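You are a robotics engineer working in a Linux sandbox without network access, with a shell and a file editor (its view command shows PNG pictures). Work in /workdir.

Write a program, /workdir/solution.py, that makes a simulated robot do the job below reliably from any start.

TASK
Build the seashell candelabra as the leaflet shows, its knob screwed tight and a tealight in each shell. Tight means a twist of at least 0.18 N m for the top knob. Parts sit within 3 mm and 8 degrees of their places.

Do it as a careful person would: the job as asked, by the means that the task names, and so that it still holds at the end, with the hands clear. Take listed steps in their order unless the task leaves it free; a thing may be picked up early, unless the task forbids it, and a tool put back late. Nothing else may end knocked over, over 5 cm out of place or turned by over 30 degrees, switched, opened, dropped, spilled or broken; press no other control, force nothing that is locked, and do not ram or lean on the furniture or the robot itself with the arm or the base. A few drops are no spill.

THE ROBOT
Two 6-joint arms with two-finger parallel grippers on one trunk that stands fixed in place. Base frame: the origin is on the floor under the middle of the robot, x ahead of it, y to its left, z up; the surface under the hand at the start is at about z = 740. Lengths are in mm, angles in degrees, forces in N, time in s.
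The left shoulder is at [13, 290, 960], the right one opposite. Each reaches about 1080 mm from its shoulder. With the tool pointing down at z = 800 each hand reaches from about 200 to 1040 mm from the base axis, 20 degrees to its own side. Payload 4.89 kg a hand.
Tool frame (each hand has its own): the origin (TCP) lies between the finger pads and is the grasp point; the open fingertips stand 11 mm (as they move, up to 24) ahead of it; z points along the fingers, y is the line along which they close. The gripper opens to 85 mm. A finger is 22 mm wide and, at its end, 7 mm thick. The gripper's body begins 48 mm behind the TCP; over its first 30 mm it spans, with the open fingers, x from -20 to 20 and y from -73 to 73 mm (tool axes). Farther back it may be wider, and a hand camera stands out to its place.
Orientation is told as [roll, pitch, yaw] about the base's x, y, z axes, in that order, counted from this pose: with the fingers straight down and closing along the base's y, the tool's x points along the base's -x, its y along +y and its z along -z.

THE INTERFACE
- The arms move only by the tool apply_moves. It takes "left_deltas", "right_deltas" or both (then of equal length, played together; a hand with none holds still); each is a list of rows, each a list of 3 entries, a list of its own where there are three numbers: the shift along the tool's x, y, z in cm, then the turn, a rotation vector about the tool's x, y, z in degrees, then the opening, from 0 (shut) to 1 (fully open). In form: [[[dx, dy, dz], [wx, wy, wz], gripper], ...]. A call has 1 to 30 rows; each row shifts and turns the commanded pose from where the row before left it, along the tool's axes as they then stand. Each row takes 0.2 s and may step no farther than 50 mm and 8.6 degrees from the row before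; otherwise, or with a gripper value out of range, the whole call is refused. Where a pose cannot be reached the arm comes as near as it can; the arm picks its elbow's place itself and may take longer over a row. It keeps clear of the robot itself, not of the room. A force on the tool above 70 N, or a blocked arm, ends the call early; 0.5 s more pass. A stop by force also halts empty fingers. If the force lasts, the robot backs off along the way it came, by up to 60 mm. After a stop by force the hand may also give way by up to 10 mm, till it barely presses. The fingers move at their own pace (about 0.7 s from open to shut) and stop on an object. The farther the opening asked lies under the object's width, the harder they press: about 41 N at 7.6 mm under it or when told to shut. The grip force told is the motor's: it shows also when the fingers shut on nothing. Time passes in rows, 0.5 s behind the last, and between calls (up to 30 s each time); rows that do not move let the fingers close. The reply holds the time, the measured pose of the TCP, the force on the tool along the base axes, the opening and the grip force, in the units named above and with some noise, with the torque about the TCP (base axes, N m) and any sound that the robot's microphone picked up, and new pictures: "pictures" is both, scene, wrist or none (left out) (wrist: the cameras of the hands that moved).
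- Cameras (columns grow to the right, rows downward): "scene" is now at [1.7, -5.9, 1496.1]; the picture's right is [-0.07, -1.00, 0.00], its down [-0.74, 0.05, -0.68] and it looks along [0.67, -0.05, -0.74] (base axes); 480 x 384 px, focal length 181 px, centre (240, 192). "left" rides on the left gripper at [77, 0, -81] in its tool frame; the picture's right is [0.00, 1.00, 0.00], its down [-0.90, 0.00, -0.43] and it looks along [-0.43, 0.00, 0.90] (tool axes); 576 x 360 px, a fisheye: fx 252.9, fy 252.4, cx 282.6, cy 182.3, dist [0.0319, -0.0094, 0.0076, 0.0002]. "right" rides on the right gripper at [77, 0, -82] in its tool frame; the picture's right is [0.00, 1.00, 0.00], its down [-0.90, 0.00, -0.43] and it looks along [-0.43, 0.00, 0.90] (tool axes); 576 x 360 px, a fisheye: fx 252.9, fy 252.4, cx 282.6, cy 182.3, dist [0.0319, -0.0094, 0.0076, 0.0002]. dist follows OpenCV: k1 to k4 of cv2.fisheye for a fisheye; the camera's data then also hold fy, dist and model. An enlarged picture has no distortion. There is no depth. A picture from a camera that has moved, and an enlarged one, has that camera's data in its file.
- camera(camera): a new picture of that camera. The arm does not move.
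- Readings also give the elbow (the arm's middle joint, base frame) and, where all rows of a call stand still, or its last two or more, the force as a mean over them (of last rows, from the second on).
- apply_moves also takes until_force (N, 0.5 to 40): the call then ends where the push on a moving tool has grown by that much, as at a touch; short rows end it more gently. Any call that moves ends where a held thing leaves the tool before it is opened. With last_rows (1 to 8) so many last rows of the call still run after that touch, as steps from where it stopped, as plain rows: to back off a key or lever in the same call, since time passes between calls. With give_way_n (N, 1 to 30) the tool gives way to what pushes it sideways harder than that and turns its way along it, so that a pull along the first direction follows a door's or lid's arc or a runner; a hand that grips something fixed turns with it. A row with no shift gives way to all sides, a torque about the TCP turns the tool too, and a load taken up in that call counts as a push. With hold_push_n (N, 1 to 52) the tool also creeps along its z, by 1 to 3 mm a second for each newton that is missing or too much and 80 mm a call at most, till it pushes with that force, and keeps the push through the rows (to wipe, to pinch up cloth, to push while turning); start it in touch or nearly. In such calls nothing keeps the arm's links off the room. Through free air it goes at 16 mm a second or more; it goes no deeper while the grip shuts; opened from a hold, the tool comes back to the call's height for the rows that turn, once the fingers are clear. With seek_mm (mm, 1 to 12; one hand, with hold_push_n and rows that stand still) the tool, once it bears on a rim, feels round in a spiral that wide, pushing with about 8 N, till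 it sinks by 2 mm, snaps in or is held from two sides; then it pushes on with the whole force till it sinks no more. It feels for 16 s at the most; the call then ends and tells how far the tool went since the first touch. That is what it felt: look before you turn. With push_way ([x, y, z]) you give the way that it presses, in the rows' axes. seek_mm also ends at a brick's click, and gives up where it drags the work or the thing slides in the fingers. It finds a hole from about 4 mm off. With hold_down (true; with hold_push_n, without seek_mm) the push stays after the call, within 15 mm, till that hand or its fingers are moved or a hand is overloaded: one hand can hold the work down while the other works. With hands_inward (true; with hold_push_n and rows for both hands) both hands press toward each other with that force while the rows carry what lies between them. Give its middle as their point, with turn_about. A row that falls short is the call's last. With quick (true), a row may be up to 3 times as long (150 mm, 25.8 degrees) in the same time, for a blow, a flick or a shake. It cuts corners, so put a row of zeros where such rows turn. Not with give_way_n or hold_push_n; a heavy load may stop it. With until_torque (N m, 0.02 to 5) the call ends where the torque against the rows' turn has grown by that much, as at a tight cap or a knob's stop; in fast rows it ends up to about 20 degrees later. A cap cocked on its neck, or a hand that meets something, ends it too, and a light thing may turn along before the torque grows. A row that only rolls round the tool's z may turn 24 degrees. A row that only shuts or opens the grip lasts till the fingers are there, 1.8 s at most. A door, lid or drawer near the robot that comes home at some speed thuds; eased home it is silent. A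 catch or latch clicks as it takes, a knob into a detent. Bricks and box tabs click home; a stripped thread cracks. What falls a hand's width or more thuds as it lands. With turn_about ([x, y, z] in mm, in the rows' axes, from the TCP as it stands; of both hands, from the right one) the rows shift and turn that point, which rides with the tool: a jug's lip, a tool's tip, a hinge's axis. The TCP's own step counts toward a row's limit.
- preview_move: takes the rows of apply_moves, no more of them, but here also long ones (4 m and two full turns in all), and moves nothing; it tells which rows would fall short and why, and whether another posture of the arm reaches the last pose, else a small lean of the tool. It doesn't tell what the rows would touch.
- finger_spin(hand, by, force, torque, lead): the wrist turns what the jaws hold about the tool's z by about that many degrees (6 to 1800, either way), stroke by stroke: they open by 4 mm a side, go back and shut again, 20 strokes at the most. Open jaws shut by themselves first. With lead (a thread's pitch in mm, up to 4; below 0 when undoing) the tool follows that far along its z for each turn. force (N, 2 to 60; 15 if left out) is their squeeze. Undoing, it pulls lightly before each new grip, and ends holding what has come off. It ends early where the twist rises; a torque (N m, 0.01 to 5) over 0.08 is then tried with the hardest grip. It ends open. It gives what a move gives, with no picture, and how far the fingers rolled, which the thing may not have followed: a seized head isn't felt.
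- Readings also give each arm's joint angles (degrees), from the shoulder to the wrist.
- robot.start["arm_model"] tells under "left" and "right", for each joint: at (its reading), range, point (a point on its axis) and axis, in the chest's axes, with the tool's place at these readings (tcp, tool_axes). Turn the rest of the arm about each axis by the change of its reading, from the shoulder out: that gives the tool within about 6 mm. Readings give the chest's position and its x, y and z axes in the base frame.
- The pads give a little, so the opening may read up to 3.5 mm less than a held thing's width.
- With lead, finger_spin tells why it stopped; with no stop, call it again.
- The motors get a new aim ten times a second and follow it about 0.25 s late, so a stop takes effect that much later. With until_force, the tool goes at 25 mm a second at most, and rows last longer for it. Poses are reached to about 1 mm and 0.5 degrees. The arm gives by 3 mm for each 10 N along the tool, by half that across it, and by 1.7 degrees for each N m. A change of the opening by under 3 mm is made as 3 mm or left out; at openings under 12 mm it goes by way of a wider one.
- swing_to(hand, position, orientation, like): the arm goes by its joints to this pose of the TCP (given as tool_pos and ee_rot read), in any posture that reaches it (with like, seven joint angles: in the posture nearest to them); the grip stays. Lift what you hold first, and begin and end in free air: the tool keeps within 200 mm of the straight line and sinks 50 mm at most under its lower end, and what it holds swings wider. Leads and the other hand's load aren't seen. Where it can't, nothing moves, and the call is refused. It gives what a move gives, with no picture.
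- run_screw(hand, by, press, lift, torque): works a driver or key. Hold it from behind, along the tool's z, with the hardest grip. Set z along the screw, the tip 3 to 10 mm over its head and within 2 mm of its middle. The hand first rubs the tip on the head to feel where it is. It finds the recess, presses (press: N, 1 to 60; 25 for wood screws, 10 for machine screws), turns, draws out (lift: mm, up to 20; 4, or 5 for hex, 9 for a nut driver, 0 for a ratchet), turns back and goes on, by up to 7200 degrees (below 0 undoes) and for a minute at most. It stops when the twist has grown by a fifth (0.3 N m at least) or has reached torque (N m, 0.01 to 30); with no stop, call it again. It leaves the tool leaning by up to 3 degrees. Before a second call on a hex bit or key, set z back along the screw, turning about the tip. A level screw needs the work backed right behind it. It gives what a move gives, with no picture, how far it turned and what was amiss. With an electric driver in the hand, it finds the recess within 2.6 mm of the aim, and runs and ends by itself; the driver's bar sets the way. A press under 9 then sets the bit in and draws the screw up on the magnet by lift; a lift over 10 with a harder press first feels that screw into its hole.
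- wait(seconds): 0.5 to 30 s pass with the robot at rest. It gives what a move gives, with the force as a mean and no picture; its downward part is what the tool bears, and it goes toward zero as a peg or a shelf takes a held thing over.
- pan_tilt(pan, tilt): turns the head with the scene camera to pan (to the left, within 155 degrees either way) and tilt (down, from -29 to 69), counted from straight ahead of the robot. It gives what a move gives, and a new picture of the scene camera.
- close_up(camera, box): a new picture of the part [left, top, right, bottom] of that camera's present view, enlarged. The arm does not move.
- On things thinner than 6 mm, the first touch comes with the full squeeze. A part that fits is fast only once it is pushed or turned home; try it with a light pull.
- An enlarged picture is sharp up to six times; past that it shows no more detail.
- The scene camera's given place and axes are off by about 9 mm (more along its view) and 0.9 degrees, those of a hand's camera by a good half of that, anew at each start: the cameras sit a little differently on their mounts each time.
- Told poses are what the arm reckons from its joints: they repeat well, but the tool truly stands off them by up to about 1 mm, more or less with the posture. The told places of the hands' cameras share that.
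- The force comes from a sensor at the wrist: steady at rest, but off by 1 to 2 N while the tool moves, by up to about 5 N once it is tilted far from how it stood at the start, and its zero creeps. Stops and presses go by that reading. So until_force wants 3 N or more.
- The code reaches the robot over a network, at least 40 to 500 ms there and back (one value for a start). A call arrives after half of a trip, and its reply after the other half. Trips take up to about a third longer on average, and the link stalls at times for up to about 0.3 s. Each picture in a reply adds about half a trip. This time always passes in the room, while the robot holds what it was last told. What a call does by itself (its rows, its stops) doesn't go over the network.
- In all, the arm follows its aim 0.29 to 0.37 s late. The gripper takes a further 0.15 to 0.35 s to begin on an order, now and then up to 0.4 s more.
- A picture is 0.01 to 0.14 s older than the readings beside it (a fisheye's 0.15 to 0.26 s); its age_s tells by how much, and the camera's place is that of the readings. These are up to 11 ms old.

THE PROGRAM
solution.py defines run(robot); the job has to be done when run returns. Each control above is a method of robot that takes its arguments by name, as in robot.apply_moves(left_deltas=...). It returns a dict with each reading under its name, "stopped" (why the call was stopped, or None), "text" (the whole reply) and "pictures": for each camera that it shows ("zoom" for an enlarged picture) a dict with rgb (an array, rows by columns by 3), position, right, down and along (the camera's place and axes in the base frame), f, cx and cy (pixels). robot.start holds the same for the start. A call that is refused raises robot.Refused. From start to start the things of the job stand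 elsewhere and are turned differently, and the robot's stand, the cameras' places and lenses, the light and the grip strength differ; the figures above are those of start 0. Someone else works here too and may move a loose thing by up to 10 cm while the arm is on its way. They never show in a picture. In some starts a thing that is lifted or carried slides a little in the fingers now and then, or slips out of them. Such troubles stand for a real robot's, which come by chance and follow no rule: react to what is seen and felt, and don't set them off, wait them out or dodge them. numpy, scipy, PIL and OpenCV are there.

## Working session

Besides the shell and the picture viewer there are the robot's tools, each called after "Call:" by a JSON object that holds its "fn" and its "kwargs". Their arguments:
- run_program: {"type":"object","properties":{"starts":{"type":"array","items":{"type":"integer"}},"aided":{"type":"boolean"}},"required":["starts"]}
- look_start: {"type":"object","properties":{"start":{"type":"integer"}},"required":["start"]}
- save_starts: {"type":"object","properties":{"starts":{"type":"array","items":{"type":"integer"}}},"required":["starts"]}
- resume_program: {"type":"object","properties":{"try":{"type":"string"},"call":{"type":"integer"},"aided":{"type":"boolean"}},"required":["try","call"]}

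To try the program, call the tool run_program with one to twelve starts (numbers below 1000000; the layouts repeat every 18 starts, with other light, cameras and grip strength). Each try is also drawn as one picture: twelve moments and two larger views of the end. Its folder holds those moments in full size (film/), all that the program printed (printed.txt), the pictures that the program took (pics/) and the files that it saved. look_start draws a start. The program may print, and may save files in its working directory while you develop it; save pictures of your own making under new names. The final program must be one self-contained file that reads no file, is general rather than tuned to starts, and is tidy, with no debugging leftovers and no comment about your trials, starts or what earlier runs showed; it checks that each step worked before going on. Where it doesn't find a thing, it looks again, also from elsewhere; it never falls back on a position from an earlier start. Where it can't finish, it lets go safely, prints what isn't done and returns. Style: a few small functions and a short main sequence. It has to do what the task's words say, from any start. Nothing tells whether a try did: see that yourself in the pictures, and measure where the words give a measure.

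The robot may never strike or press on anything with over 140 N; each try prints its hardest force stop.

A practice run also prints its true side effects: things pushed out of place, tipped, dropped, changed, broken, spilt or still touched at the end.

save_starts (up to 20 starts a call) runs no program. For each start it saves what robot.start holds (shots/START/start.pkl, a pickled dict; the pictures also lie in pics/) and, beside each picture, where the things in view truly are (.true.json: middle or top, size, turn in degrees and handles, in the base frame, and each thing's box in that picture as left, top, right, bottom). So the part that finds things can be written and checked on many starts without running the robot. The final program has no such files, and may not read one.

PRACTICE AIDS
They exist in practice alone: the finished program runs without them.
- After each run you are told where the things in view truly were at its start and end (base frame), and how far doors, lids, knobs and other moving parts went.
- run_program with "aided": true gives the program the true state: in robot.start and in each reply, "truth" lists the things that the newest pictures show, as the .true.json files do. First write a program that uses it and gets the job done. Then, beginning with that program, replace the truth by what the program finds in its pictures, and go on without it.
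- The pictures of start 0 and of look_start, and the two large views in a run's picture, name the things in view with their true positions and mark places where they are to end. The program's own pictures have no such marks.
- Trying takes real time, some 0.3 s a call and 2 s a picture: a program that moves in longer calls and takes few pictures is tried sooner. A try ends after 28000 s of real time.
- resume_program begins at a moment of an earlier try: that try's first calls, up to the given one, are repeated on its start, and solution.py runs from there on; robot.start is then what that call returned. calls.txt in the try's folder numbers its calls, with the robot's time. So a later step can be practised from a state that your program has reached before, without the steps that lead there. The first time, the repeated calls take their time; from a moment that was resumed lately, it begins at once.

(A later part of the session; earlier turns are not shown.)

```bash
cd /workdir; for k in 400 402 404 406 409 410 412 401; do echo "=== $k"; grep "DROP\|##" runs/026_start$k/log.txt | sed 's/^\[[^]]*\] //; s/## fitting the [a-z ]*: //; s/ from.*//' | cut -c1-48 | uniq -c | awk '{$1=$1; printf "%s; ", $0}' | cut -c1-520; echo; grep "  have" runs/026_start$k/log.txt | tail -n 1 | cut -c12-260; done
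```

```text
=== 400
1 DROP arm; 14 the fingers did not close on it; 1 ## fitting the arm failed. Not fitted: arm, bead; 

   have [('arm', 581, 62), ('arm', 778, 329), ('arm', 412, -202)] truth [(410, -196, 755, 90), (582, 61, 751, 0), (778, 327, 751, 0)]
=== 402
2 DROP arm; 1 the left hand was stopped on its way up: stopped; 1 DROP purple shell; 14 the fingers did not close on it; 1 ## fitting the purple shell failed. Not fitted:; 

   have [('purple shell', 483, -52)] truth [(496, -52, 750, 179), (803, -321, 750, 0), (642, -421, 750, 0), (837, -220, 750, 0)]
=== 404
2 DROP arm; 1 DROP purple shell; 1 it does not lie where it was seen; 10 the fingers did not close on it; 1 it does not lie where it was seen; 2 the fingers did not close on it; 1 ## fitting the purple shell failed. Not fitted:; 

   have [('purple shell1', 442, -41)] truth [(444, -38, 750, 179), (679, -203, 750, 0), (551, -183, 750, 0), (488, -272, 750, 0)]
=== 406
2 DROP bead; 2 DROP arm; 13 no arm can be reached; 1 ## fitting the arm failed. Not fitted: arm, knob; 

   have [('arm2', 934, 168)] truth [(943, 170, 751, 0)]
=== 409
2 DROP arm; 15 the fingers did not close on it; 1 ## fitting the arm failed. Not fitted: arm, bead; 

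   have [('arm', 742, 114), ('arm', 882, 67)] truth [(731, 113, 755, 90), (865, 77, 764, 19)]
=== 410
2 DROP arm; 1 DROP bead; 3 DROP arm; 1 the right hand was stopped on its way up: stoppe; 14 no purple shell can be reached; 1 ## fitting the purple shell failed. Not fitted:; 

   have [] truth [(832, -104, 750, 179), (538, -20, 750, 0), (963, -314, 750, 0), (735, -337, 750, 0)]
=== 412
1 it does not lie where it was seen; 3 DROP arm; 1 no arm can be reached; 1 the fingers did not close on it; 5 no arm can be reached; 2 it does not lie where it was seen; 5 no arm can be reached; 1 ## fitting the arm failed. Not fitted: arm, bead; 

   have [('arm4', 569, 98)] truth [(533, 92, 755, 90), (447, 94, 751, 0)]
=== 401
2 DROP arm; 1 its seat is out of reach in this grip; 3 DROP arm; 1 DROP bead; 15 it does not lie where it was seen; 1 ## fitting the arm failed. Not fitted: arm, knob; 

   have [] truth [(835, 29, 877, 177), (835, 29, 772, 0)]
```

```bash
cd /workdir && ls && wc -l src/*.py && diff -rq src src_v025
```

```text
__pycache__
build.py
dev.py
devlog.py
ed.py
meas.py
mont.py
phys.py
pics
runs
shots
solution.py
src
src_v025
start0
t4.py
t5.py
t_cal.py
t_cal2.py
t_cal3.py
t_lib.py
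tmp
  178 src/a_geom.py
  170 src/b_models.py
  155 src/c_view.py
  184 src/d_plan.py
   72 src/e_hand.py
  123 src/f_find.py
  186 src/g_bench.py
  363 src/h_job.py
 1431 total
Files src/b_models.py and src_v025/b_models.py differ
Files src/e_hand.py and src_v025/e_hand.py differ
Files src/f_find.py and src_v025/f_find.py differ
Files src/g_bench.py and src_v025/g_bench.py differ
Files src/h_job.py and src_v025/h_job.py differ
```

```bash
cd /workdir && cat src/a_geom.py src/b_*.py src/c_*.py
```

```text
from collections import namedtuple
from copy import copy

import cv2
import numpy as np
from scipy import ndimage
from scipy.spatial import ConvexHull
from scipy.spatial.distance import cdist
from scipy.spatial.transform import Rotation

# ---------------------------------------------------------------- frames (4 x 4, mm and degrees)

UP = np.array([0.0, 0.0, 1.0])


def frame(pos=(0, 0, 0), yaw=0.0, pitch=0.0, roll=0.0):
    cy, cp, cr = np.cos(np.radians([yaw, pitch, roll]))
    sy, sp, sr = np.sin(np.radians([yaw, pitch, roll]))
    return np.array([[cy * cp, cy * sp * sr - sy * cr, cy * sp * cr + sy * sr, pos[0]],
                     [sy * cp, sy * sp * sr + cy * cr, sy * sp * cr - cy * sr, pos[1]],
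                     [-sp, cp * sr, cp * cr, pos[2]],
                     [0, 0, 0, 1.0]])


def nudge(v):
    """The frame of a shift v[:3] and a rotation vector v[3:]."""
    T = frame(v[:3])
    T[:3, :3] = cv2.Rodrigues(np.radians(np.asarray(v[3:], float)))[0]
    return T


def inv(T):
    return np.linalg.inv(T)


def carry(T, pts):
    return np.asarray(pts, float) @ T[:3, :3].T + T[:3, 3]


def shifted(T, by):
    return frame(by) @ T


def yaw_of(T):
    return np.degrees(np.arctan2(T[1, 0], T[0, 0]))


def wrap(angle, period=360.0):
    return (angle + period / 2) % period - period / 2


def heading(yaw):
    return np.array([np.cos(np.radians(yaw)), np.sin(np.radians(yaw)), 0.0])


def tool_frame(pos, yaw=0.0, tilt=0.0):
    """Fingers down, then tilted so that they point along `yaw`, the camera trailing below."""
    return frame(pos, yaw, 180 - tilt)


def tool_angles(T):
    yaw = np.degrees(np.arctan2(-T[0, 1], T[1, 1]))
    return yaw, np.degrees(np.arctan2(T[:3, 2] @ heading(yaw), -T[2, 2]))


def first(items):
    return items[0]


def norm(v):
    return np.linalg.norm(v, axis=-1)


# ---------------------------------------------------------------- shapes

def ring(radius, z, x=0.0, n=36):
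    a = np.arange(n) * 2 * np.pi / n
    return np.c_[x + radius * np.cos(a), radius * np.sin(a), np.full(n, z)]


def square(half, z):
    return np.array([[half, half, z], [-half, half, z], [-half, -half, z], [half, -half, z]])


class Solid:
    """The convex hull of some points. Pictures show its contour, and creases of over `crease` degrees."""

    def __init__(self, *pts, drawn=True, crease=50):
        pts = np.vstack(pts).astype(float)
        hull = ConvexHull(pts)
        self.middle = (pts.min(axis=0) + pts.max(axis=0)) / 2
        self.radius = norm(pts - self.middle).max()
        self.planes = np.unique(hull.equations.round(5), axis=0)
        edges = [(*np.delete(s, k), i, j) for i, s in enumerate(hull.simplices)
                 for k, j in enumerate(hull.neighbors[i]) if j > i]
        a, b, i, j = np.array(edges).T
        bend = np.sum(hull.equations[i, :3] * hull.equations[j, :3], axis=1)
        keep = (bend < 0.9999) & drawn
        self.ends = np.stack([pts[a], pts[b]], axis=1)[keep]
        self.sides = np.stack([hull.equations[i], hull.equations[j]], axis=1)[keep]
        self.sharp = bend[keep] < np.cos(np.radians(crease))

    def moved(self, T):
        solid, back = copy(self), inv(T)
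        solid.middle, solid.ends = carry(T, self.middle), carry(T, self.ends)
        solid.sides, solid.planes = self.sides @ back, self.planes @ back
        return solid

    def edges(self, eye):
        facing = self.sides @ np.append(eye, 1) > 0
        return self.ends[(facing[:, 0] != facing[:, 1]) | (facing[:, 0] & self.sharp)]

    def hides(self, eye, pts, slack=0.1):
        """Which sight lines from the eye to the points pass through the solid."""
        start = self.planes @ np.append(eye, 1) + slack
        rate = (pts - eye) @ self.planes[:, :3].T + 1e-12
        t = -start / rate
        enter = np.where(rate < 0, t, 0).max(axis=1)
        leave = np.where(rate > 0, t, 1).min(axis=1)
        return np.maximum(enter, 0) < np.minimum(leave, 1)


def block(x, y, z, **kw):
    return Solid([[a, b, c] for a in x for b in y for c in z], **kw)


def turned(*profile, x=0.0, **kw):
    return Solid(*[ring(r, z, x) for r, z in profile], **kw)


def loop(pts):
    return np.stack([pts, np.roll(pts, -1, axis=0)], axis=1)


def spread(ends, spacing):
    """Evenly spaced points on line pieces, and the pieces' directions there."""
    along = ends[:, 1] - ends[:, 0]
    length = norm(along)
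    total = np.cumsum(length)
    at = np.arange(spacing / 2, total[-1], spacing)
    k = np.searchsorted(total, at)
    return ends[k, 1] - along[k] * ((total[k] - at) / length[k])[:, None], along[k] / length[k, None]


class Shape:
    """Convex solids, and further lines that show on them. Edges under `floor` do not show."""

    def __init__(self, solids, lines=(), floor=-1):
        self.solids, self.lines, self.floor = solids, list(lines), floor

    def at(self, T):
        return [(T, solid) for solid in self.solids]

    def outline(self, eye, spacing, floor):
        """Points and directions of the edges that an eye sees."""
        edges = [s.edges(eye) for s in self.solids]
        edges = [ends[ends[..., 2].max(axis=1) > max(floor, self.floor)] for ends in edges]
        pts, along = spread(np.vstack(edges + self.lines), spacing)
        seen = pts[:, 2] > self.floor
        for s in self.solids:
            seen[seen] = ~s.hides(eye, pts[seen])
        return pts[seen], along[seen]


def joined(shape, others):
    """The shape with others, each (shape, frame), fixed to it."""
    return Shape(shape.solids + [solid.moved(T) for other, T in others for solid in other.solids],
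                 shape.lines + [carry(T, line) for other, T in others for line in other.lines], shape.floor)


def grid(*axes):
    return np.stack(np.meshgrid(*axes, indexing="ij"), axis=-1).reshape(-1, len(axes)).astype(float)


def around(reach, step):
    """Level shifts of up to `reach` each way."""
    ticks = np.arange(-reach, reach + 1e-6, step)
    return grid(ticks, ticks, [0])


# ---------------------------------------------------------------- the hand's shape (tool frame)

def finger_tip(opening):
    return np.sqrt(57.15 ** 2 - (opening / 2 - 6.3) ** 2) - 33


def finger_shapes(opening):
    """The shape of the two pads, and solids for all that the fingers hide from the hand's camera."""
    tip, half, pads, seams, rest = finger_tip(opening), opening / 2, [], [], []
    profile = [(10.9, -37.5), (10.9, -4.6), (9.5, -1.4), (6.3, 0)]
    for s in (1, -1):
        pads.append(Solid([[e * x, s * (half + y), tip + z] for x, z in profile for e in (1, -1) for y in (0.1, 6.7)],
                          crease=180))
        seams.append(grid([10.9], [s * (half + 1.6)], [tip - 5, tip - 37])[None])
        rest.append(Solid(grid([-8, 8], s * (half + np.array([6.7, 13])), [tip - 5]),
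                          grid([-15, 15], s * (half + np.array([9, 24])), [tip - 37]), drawn=False))
        rest.append(Solid(grid([-15, 15], s * (half + np.array([0, 32])), [tip - 37.5]),
                          grid([-20, 20], [s * 8, s * 73], [-70]), drawn=False))
    return Shape(pads, seams, floor=tip - 36), pads + rest + [block((-37, 37), (-37, 37), (-80, -52), drawn=False)]


# ---------------------------------------------------------------- the parts (z = 0 is their underside)

TABLE = 740.0
PLATE_TOP, POST_TOP = 22, 173
BASE = Shape([Solid(square(74.8, 2), square(74.8, 20.4), square(73.5, PLATE_TOP), crease=180),
              Solid(square(4.95, PLATE_TOP), square(4.95, 154.9), square(2.9, 159.3), crease=20),
              turned((2.85, 159.3), (2.85, 171.6), (1.9, 172.6), crease=180)], floor=3)

BEAD = Shape([turned((12.7, 0), (13.9, 4.5), (14.3, 10), (13.9, 15.5), (12.7, 20))],
             [loop(ring(7.5, z)) for z in (0.05, 19.95)])

HALF_ARM = 42.5
ARM = Shape([block((-57.5, -27.5), (-15, 15), (0, 15)), block((-28.5, 33.5), (-8, 8), (2, 14), crease=180),
             turned((13.5, 0), (13.5, 15), x=HALF_ARM),
             turned((3.5, 15), (3.5, 22), (2.5, 23), x=HALF_ARM, crease=180)],
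            [loop(square(5.5, z) - [HALF_ARM, 0, 0]) for z in (0.05, 15)])
PEG = Shape([turned((13.5, 0), (13.5, 15), x=HALF_ARM), ARM.solids[3]])

KNOB = Shape([turned((10.8, 0), (10.8, 12)),
              turned((11.6, 12), (14.6, 15.8), (14.6, 24), (11.7, 27.5), (7, 30.2), (1, 31), crease=180)],
             [loop(ring(3.6, 0.05)), loop(ring(2.7, 0.05))])

HALF_RIM = np.array([[29.6, 0, 20], [27.5, 5.6, 18.1], [27.2, 11.4, 19.8], [23.2, 15.9, 18.2], [20.4, 20.9, 19.4],
                     [15.3, 23.6, 18.4], [10.5, 26.7, 19.4], [5.1, 27.9, 18.7], [-0.5, 28.3, 18.7], [-6.1, 27.8, 19.1],
                     [-11.1, 25.7, 18.6], [-16.1, 23.3, 19], [-20.1, 19.6, 18.8], [-24.5, 13.9, 19],
                     [-24.6, 10, 17.9], [-24.7, 4.9, 16.7], [-24.8, 0, 16.4]])
RIM = np.vstack([HALF_RIM, (HALF_RIM * [1, -1, 1])[-2:0:-1]])
SHELL = Shape([turned((11, 0), (11, 9), drawn=False), turned((14, 9), (24, 16), drawn=False)], [loop(RIM)])
SHELL_FOOT = Shape([turned((11, 0), (11, 9)), SHELL.solids[1]], [loop(ring(3.7, 0.05))])

TEALIGHT = Shape([turned((19, 0), (19, 14), drawn=False)],
                 [loop(ring(*edge)) for edge in ((19.1, 0), (18.9, 16), (17.4, 14.5))])
WICK = grid(np.arange(-2.5, 3, 0.5), np.arange(-2.5, 3, 0.5), [15, 17, 19, 21])

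HALF_TABLE = np.array([389, 553])
TABLE_TOP = Shape([], [loop(square(1, 0) * [*HALF_TABLE, 0])])
BOARD = np.array([[0, -214, 0], [0, 214, 0], [146, 214, 258], [146, -214, 258]], float)
LEAFLET = Shape([Solid(BOARD, BOARD + [1, 0, 0], BOARD * [1, 1, 0], drawn=False)], [loop(BOARD)])


def thinned(pts, spacing):
    return pts[np.unique(np.round(pts / spacing), axis=0, return_index=True)[1]]


BASE_CLOUD = np.vstack([around(75, 12.5) + PLATE_TOP * UP, grid([-5, 5], [-5, 5], np.arange(25, 160, 8)),
                        ring(3, POST_TOP, n=4)])
LEAFLET_CLOUD = np.vstack([np.linspace(*BOARD[:2], 25) * [1, 1.03, 1] + up
                           for up in np.linspace([-8, 0, 0], [140, 0, 266], 18)])


Hold = namedtuple("Hold", "x yaw width cost")


class Kind:
    """A kind of part: how it looks and how it is held.

    tint is its colour against the table's (log red/green, log blue/green), to within `leeway`, at the spots.
    The jaws take it `level` above its underside, at one of the holds (a round part has only a width),
    and are told to shut to `squeeze`.
    """

    def __init__(self, name, shape, tint, spots, level, holds, squeeze=0):
        self.name, self.shape, self.tint, self.spots = name, shape, np.array(tint), spots
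        self.level, self.squeeze, self.round = level, squeeze, np.isscalar(holds)
        self.holds = [Hold(0, yaw, holds, 0) for yaw in range(0, 360, 15)] if self.round else holds
        ends = np.vstack([s.ends for s in shape.solids] + shape.lines)
        self.cloud = thinned(np.vstack([spread(ends, 2)[0], spots]), 6)
        self.long = np.ptp(self.cloud[:, 0]) > 70
        self.upright, self.falls, self.lie, self.leeway = self, [], frame(), 0.08

    def lying(self, turn, waist, width, level, righted=None, looks=None, leeway=0.08):
        """The kind for such a part lying turned so; `looks` are another shape, tint and spots to know it by.

        Held at its waist, it is made into the kind `righted` (upright, if none) by a quarter turn of the wrist.
        """
        lie = turn @ frame(-self.cloud[:, 2].max() / 2 * UP)
        x, y, _ = carry(lie, waist)
        lie = shifted(lie, [0, -y, -carry(lie, self.cloud)[:, 2].min()])
        shape, tint, spots = looks or (self.shape, self.tint, self.spots)
        holds = width if turn[2, 2] < -0.999 else [Hold(x, 0, width, 0), Hold(x, 180, width, 1)]
        kind = Kind(self.name, joined(Shape([]), [(shape, lie)]), tint, carry(lie, spots), level, holds,
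                    self.squeeze * (looks is None))
        kind.upright, kind.lie, kind.righted, kind.leeway = self, lie, righted or self, leeway
        kind.cloud = np.vstack([kind.cloud, carry(lie, self.cloud)])
        return kind


def both_ways(*holds):
    return [Hold(x, yaw + side, width, cost) for x, yaw, width, cost in holds for side in (0, 180)]


ARM_HOLDS = both_ways((-7, 0, 16, 0), (8, 0, 16, 1.5), (HALF_ARM, 20, 27, 50), (HALF_ARM, -20, 27, 50))
SHELL_HOLDS = both_ways((0, 0, 57, 0), (2.5, 90, 55, 2), *[(0, yaw, 57, abs(yaw) / 10) for yaw in (-40, -20, 20, 40)])
SHELL_SPOTS = np.vstack([ring(12, 14, n=8), RIM * [0.82, 0.82, 0.92]])
KNOB_SPOTS = np.vstack([ring(5, 30.5, n=6), ring(11, 28, n=12)])
WHITE = (0.04, -0.1)

BEADS = Kind("bead", BEAD, (-0.63, 0.02), ring(10.5, 20, n=16), 10, 29)
ARMS = Kind("arm", ARM, (0.2, -0.18), grid(np.arange(-30, 35, 8), [-4, 4], [14]), 9.5, ARM_HOLDS)
KNOBS = Kind("knob", KNOB, (0.2, -0.8), KNOB_SPOTS, 14, 29.6)
TEALIGHTS = Kind("tealight", TEALIGHT, WHITE, ring(11, 15, n=16), 15, 38, squeeze=35)
PEGS = Kind("arm", PEG, ARMS.tint, ring(9, 15, HALF_ARM, 12), 9.5, 27)
POST = Kind("base", BASE, WHITE, square(40, PLATE_TOP), 140, both_ways((0, 0, 10, 0), (0, 90, 10, 0)))
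SHELLS = [Kind(f"{colour} shell", SHELL, tint, SHELL_SPOTS, 17, SHELL_HOLDS, squeeze=48) for colour, tint in
          (("purple", (0.21, 0.36)), ("orange", (0.33, -0.51)), ("pink", (0.31, 0.04)), ("white", WHITE))]


def add_falls():
    """How dropped parts come to lie. An arm is righted by way of standing on its hub; a shell set on edge tips back."""
    def tipped(pitch):
        return frame(pitch=-pitch)

    BEADS.falls = [BEADS.lying(tipped(90), 15 * UP, 29, 11.5)]
    side = KNOBS.lying(tipped(83), 20 * UP, 29.6, 11.8)
    KNOBS.falls = [side] + [KNOBS.lying(tipped(pitch), 20 * UP, 29.6, 11.8, side) for pitch in (152, 166, 180)]
    side = TEALIGHTS.lying(tipped(90), 15 * UP, 38, 16, leeway=0.3)
    TEALIGHTS.falls = [side, TEALIGHTS.lying(tipped(180), 15 * UP, 38, 16, side, leeway=0.3)]
    standing = ARMS.lying(tipped(90), [-7, 0, 11], 16, 50)
    ARMS.falls = [standing, ARMS.lying(tipped(175.3), [-7, 0, 8], 16, 14, standing)]
    ARMS.falls += [ARMS.lying(frame(yaw=180, roll=roll), [-7, 0, 8], 12, 15, standing) for roll in (90, -90)]
    for shell in SHELLS:
        foot = SHELL_FOOT, KNOBS.tint, ring(7.5, 0, n=12)
        shell.falls = [shell.lying(tipped(180), 4 * UP, 22, 17.5, shell.lying(tipped(90), 4 * UP, 22, 28), foot)]


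add_falls()


# ---------------------------------------------------------------- the leaflet's steps (in the base's frame)

Part = namedtuple("Part", "kind T")
Step = namedtuple("Step", "kind seat drop support")


def leaflet_steps():
    """Each part with its seat, how far it slides down into it, and the earlier step that carries it."""
    stack, shells, lights = [], [], []
    for i, shell in enumerate(SHELLS):
        foot = frame([0, 0, PLATE_TOP + 35 * i], 180 + 90 * i)
        stack += [Step(BEADS, foot, POST_TOP - foot[2, 3], None),
                  Step(ARMS, foot @ frame([HALF_ARM, 0, 20]), POST_TOP - foot[2, 3] - 20, None)]
        shells.append(Step(shell, foot @ frame([2 * HALF_ARM, 0, 35]), 8, 2 * i + 1))
        lights.append(Step(TEALIGHTS, foot @ frame([2 * HALF_ARM, 0, 48]), 7, 9 + i))
    return stack + [Step(KNOBS, frame([0, 0, PLATE_TOP + 140]), POST_TOP - PLATE_TOP - 140, None)] + shells + lights


STEPS = leaflet_steps()


# ---------------------------------------------------------------- pictures and edge fitting

FAINTEST_EDGE = 0.012
HUE_GAIN = 4


def slopes(image):
    image = cv2.GaussianBlur(image, (0, 0), 0.9)
    return [cv2.Sobel(image, -1, *d, scale=1 / 8) for d in ((1, 0), (0, 1))]


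def strength(change):
    """How strong a change of (log) colour is; hue counts more than brightness, as it has less grain and shade."""
    return norm(change + HUE_GAIN * (change - change.mean(axis=-1, keepdims=True)))


def told_pose(pic):
    T = frame(pic["position"])
    T[:3, :3] = Rotation.from_matrix(np.column_stack([pic["right"], pic["down"], pic["along"]])).as_matrix()
    return T


class View:
    """An undistorted picture, and the camera's frame."""

    def __init__(self, pic, pose):
        self.f, self.centre = pic["f"], np.array([pic["cx"], pic["cy"]]) - 0.5
        self.rgb, self.size = pic["rgb"], np.array(pic["rgb"].shape[1::-1])
        self.pose, self.cover, self.ground = pose, [], np.zeros(2)
        level = self.rgb.astype(np.float32) + 12
        self.log, self.slope, self.maps = np.log(level), slopes(level), {}
        self.level, self.smooth = cv2.GaussianBlur(level, (0, 0), 4), cv2.blur(self.log, (3, 3))

    def project(self, pts, pose=None):
        q = carry(inv(self.pose if pose is None else pose), pts)
        return self.centre + self.f * q[..., :2] / np.maximum(q[..., 2:], 1e-3)

    def inside(self, px):
        return np.all((px >= 2) & (px < self.size - 3), axis=-1)

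    def sees(self, pts):
        seen, eye = self.inside(self.project(pts)), self.pose[:3, 3]
        if not self.cover or not seen.any():
            return seen
        middle = pts.mean(axis=0)
        way = (middle - eye) / norm(middle - eye)
        aside = norm(np.cross(self.balls[:, :3] - eye, way)) - self.balls[:, 3]
        for k in np.flatnonzero(aside < norm(pts - middle).max()):
            back, solid = inv(self.cover[k][0]), self.cover[k][1]
            seen[seen] = ~solid.hides(carry(back, eye), carry(back, pts[seen]))
        return seen

    def behind(self, cover):
        """The same picture with further things, each (frame, solid), that may stand in the way."""
        view = copy(self)
        view.cover = self.cover + cover
        view.balls = np.array([[*carry(F, solid.middle), solid.radius] for F, solid in view.cover])
        return view

    def px_per_mm(self, point):
        return self.f / max(carry(inv(self.pose), point)[2], 1)

    def edges(self, shape, T, spacing):
        """The shape's visible edge points (in its own frame), their pixels, normals and share of all."""
        pts, along = shape.outline(carry(inv(T), self.pose[:3, 3]), spacing, TABLE + 1 - T[2, 3])
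        seen = self.sees(carry(T, pts))
        pts, along = pts[seen], along[seen]
        px = self.project(carry(T, pts))
        tangent = self.project(carry(T, pts + 0.1 * along)) - px
        return pts, px, tangent[:, ::-1] * [1, -1] / (norm(tangent)[:, None] + 1e-9), seen.sum() / max(len(seen), 1)

    def clarity(self, shrink):
        """For eight directions, how clear an edge lies at or next to each pixel of the shrunk picture."""
        if shrink not in self.maps:
            gx, gy = slopes(cv2.resize(self.log, None, fx=1 / shrink, fy=1 / shrink, interpolation=cv2.INTER_AREA))
            g = np.array([strength(gx * np.cos(a) + gy * np.sin(a)) for a in np.arange(8) * np.pi / 8], np.float32)
            g = np.maximum(g - 1.5 * np.roll(g, 4, axis=0) - 0.004, 0)
            self.maps[shrink] = np.array([cv2.GaussianBlur(m / (m + 0.02), (0, 0), 0.7) for m in g])
        return self.maps[shrink]

    def match(self, shape, T, shifts=np.zeros((1, 3)), grain=1.0):
        """How well (0 to 1) the shape lies on edges at each of the shifts, to about `grain` mm."""
        pts, _, normal, share = self.edges(shape, T, 2.5 * grain)
        if len(pts) == 0:
            return np.zeros(len(shifts))
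        shrink = 1.4 ** max(round(np.log(grain * self.px_per_mm(T[:3, 3])) / np.log(1.4)), 0)
        maps = self.clarity(shrink)
        px = ((self.project(carry(T, pts) + shifts[:, None]) + 0.5) / shrink).astype(int)
        way = np.round(np.arctan2(normal[:, 1], normal[:, 0]) * 8 / np.pi).astype(int) % 8
        hits = maps[way, np.clip(px[..., 1], 0, maps.shape[1] - 1), np.clip(px[..., 0], 0, maps.shape[2] - 1)]
        return hits.mean(axis=1) * min(share / 0.5, 1)

    def search(self, shape, T, shifts, turns=(0,), grain=1.0, weigh=lambda T, shifts: 1):
        """The best match among shifts and turns about the frame's z, and its frame."""
        frames = [T @ frame(yaw=a) for a in turns]
        scores = np.array([self.match(shape, F, shifts, grain) * weigh(F, shifts) for F in frames])
        i, k = np.unravel_index(scores.argmax(), scores.shape)
        return scores[i, k], shifted(frames[i], shifts[k])

    def colours(self, pts, shifts=np.zeros((1, 3))):
        """Brightness (log green) and tint (log red/green, blue/green) of the points in sight, at each shift."""
        px = np.clip(self.project(pts[self.sees(pts)] + shifts[:, None]).round().astype(int), 0, self.size - 1)
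        colour = self.smooth[px[..., 1], px[..., 0]]
        return colour[..., 1], colour[..., ::2] - colour[..., 1:2]

    def snap(self, px, normal, reach):
        """For each pixel, the offset along its normal to the best edge within reach, and if there is one."""
        if len(px) == 0:
            return np.zeros(0), np.zeros(0, bool)
        t = np.arange(-np.ceil(reach) - 1, np.ceil(reach) + 1.1, 0.5)
        line = (px[:, None] + t[:, None] * normal[:, None]).astype(np.float32)
        gx, gy, level = (cv2.remap(g, line[..., 0], line[..., 1], cv2.INTER_LINEAR) for g in (*self.slope, self.level))
        g = strength((gx * normal[:, :1, None] + gy * normal[:, 1:, None]) / level.mean(axis=1, keepdims=True))
        g = ndimage.gaussian_filter1d(g, 1.0, axis=1)
        a, b, c = g[:, :-2], g[:, 1:-1], g[:, 2:]
        worth = np.where((b >= a) & (b > c) & (b > FAINTEST_EDGE), np.sqrt(b), 0) * np.exp(-(t[1:-1] / reach) ** 2)
        rows, k = np.arange(len(px)), worth.argmax(axis=1)
        a, b, c = a[rows, k], b[rows, k], c[rows, k]
        return t[k + 1] + 0.25 * (a - c) / np.minimum(a - 2 * b + c, -1e-9), worth[rows, k] > 0


def fit_edges(items, prior, reaches, x0=None, spacing=1.5):
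    """Fits parameters so that shapes lie on the pictures' edges.

    items(x) lists (view, camera pose, shape, frame); prior is how far each parameter may stray;
    reaches are the search widths in mm. Returns the parameters and the share of edges that match.
    """
    prior = np.asarray(prior, float)
    x = np.zeros(len(prior)) if x0 is None else np.array(x0, float)
    for reach in reaches:
        marks, widths, total = [], [], 0
        for view, pose, shape, T in items(x):
            view.pose = pose
            pts, px, normal, _ = view.edges(shape, T, spacing)
            width = max(reach * view.px_per_mm(T[:3, 3]), 1.5)
            offset, found = view.snap(px, normal, width)
            marks.append((pts[found], (px + offset[:, None] * normal)[found], normal[found]))
            widths.append(np.full(found.sum(), width))
            total += len(pts)
        widths = np.concatenate(widths)

        def misses(x):
            return np.concatenate([np.sum((view.project(carry(T, pts), pose) - px) * normal, axis=1)
                                   for (view, pose, _, T), (pts, px, normal) in zip(items(x), marks)]) / widths

        miss = misses(x)
        J = np.column_stack([(misses(x + d) - miss) / 0.01 for d in 0.01 * np.eye(len(x))])
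        step = np.zeros(len(x))
        for scale in (1.0, 0.6, 0.4, 0.3, 0.3):
            w = 1 / (scale ** 2 + (miss + J @ step) ** 2)
            step = -np.linalg.solve(J.T * w @ J + np.diag(prior ** -2), J.T * w @ miss + x / prior ** 2)
        x = x + step
    return x, np.sum(np.abs(miss + J @ step) < 0.6) / max(total, 20)
```

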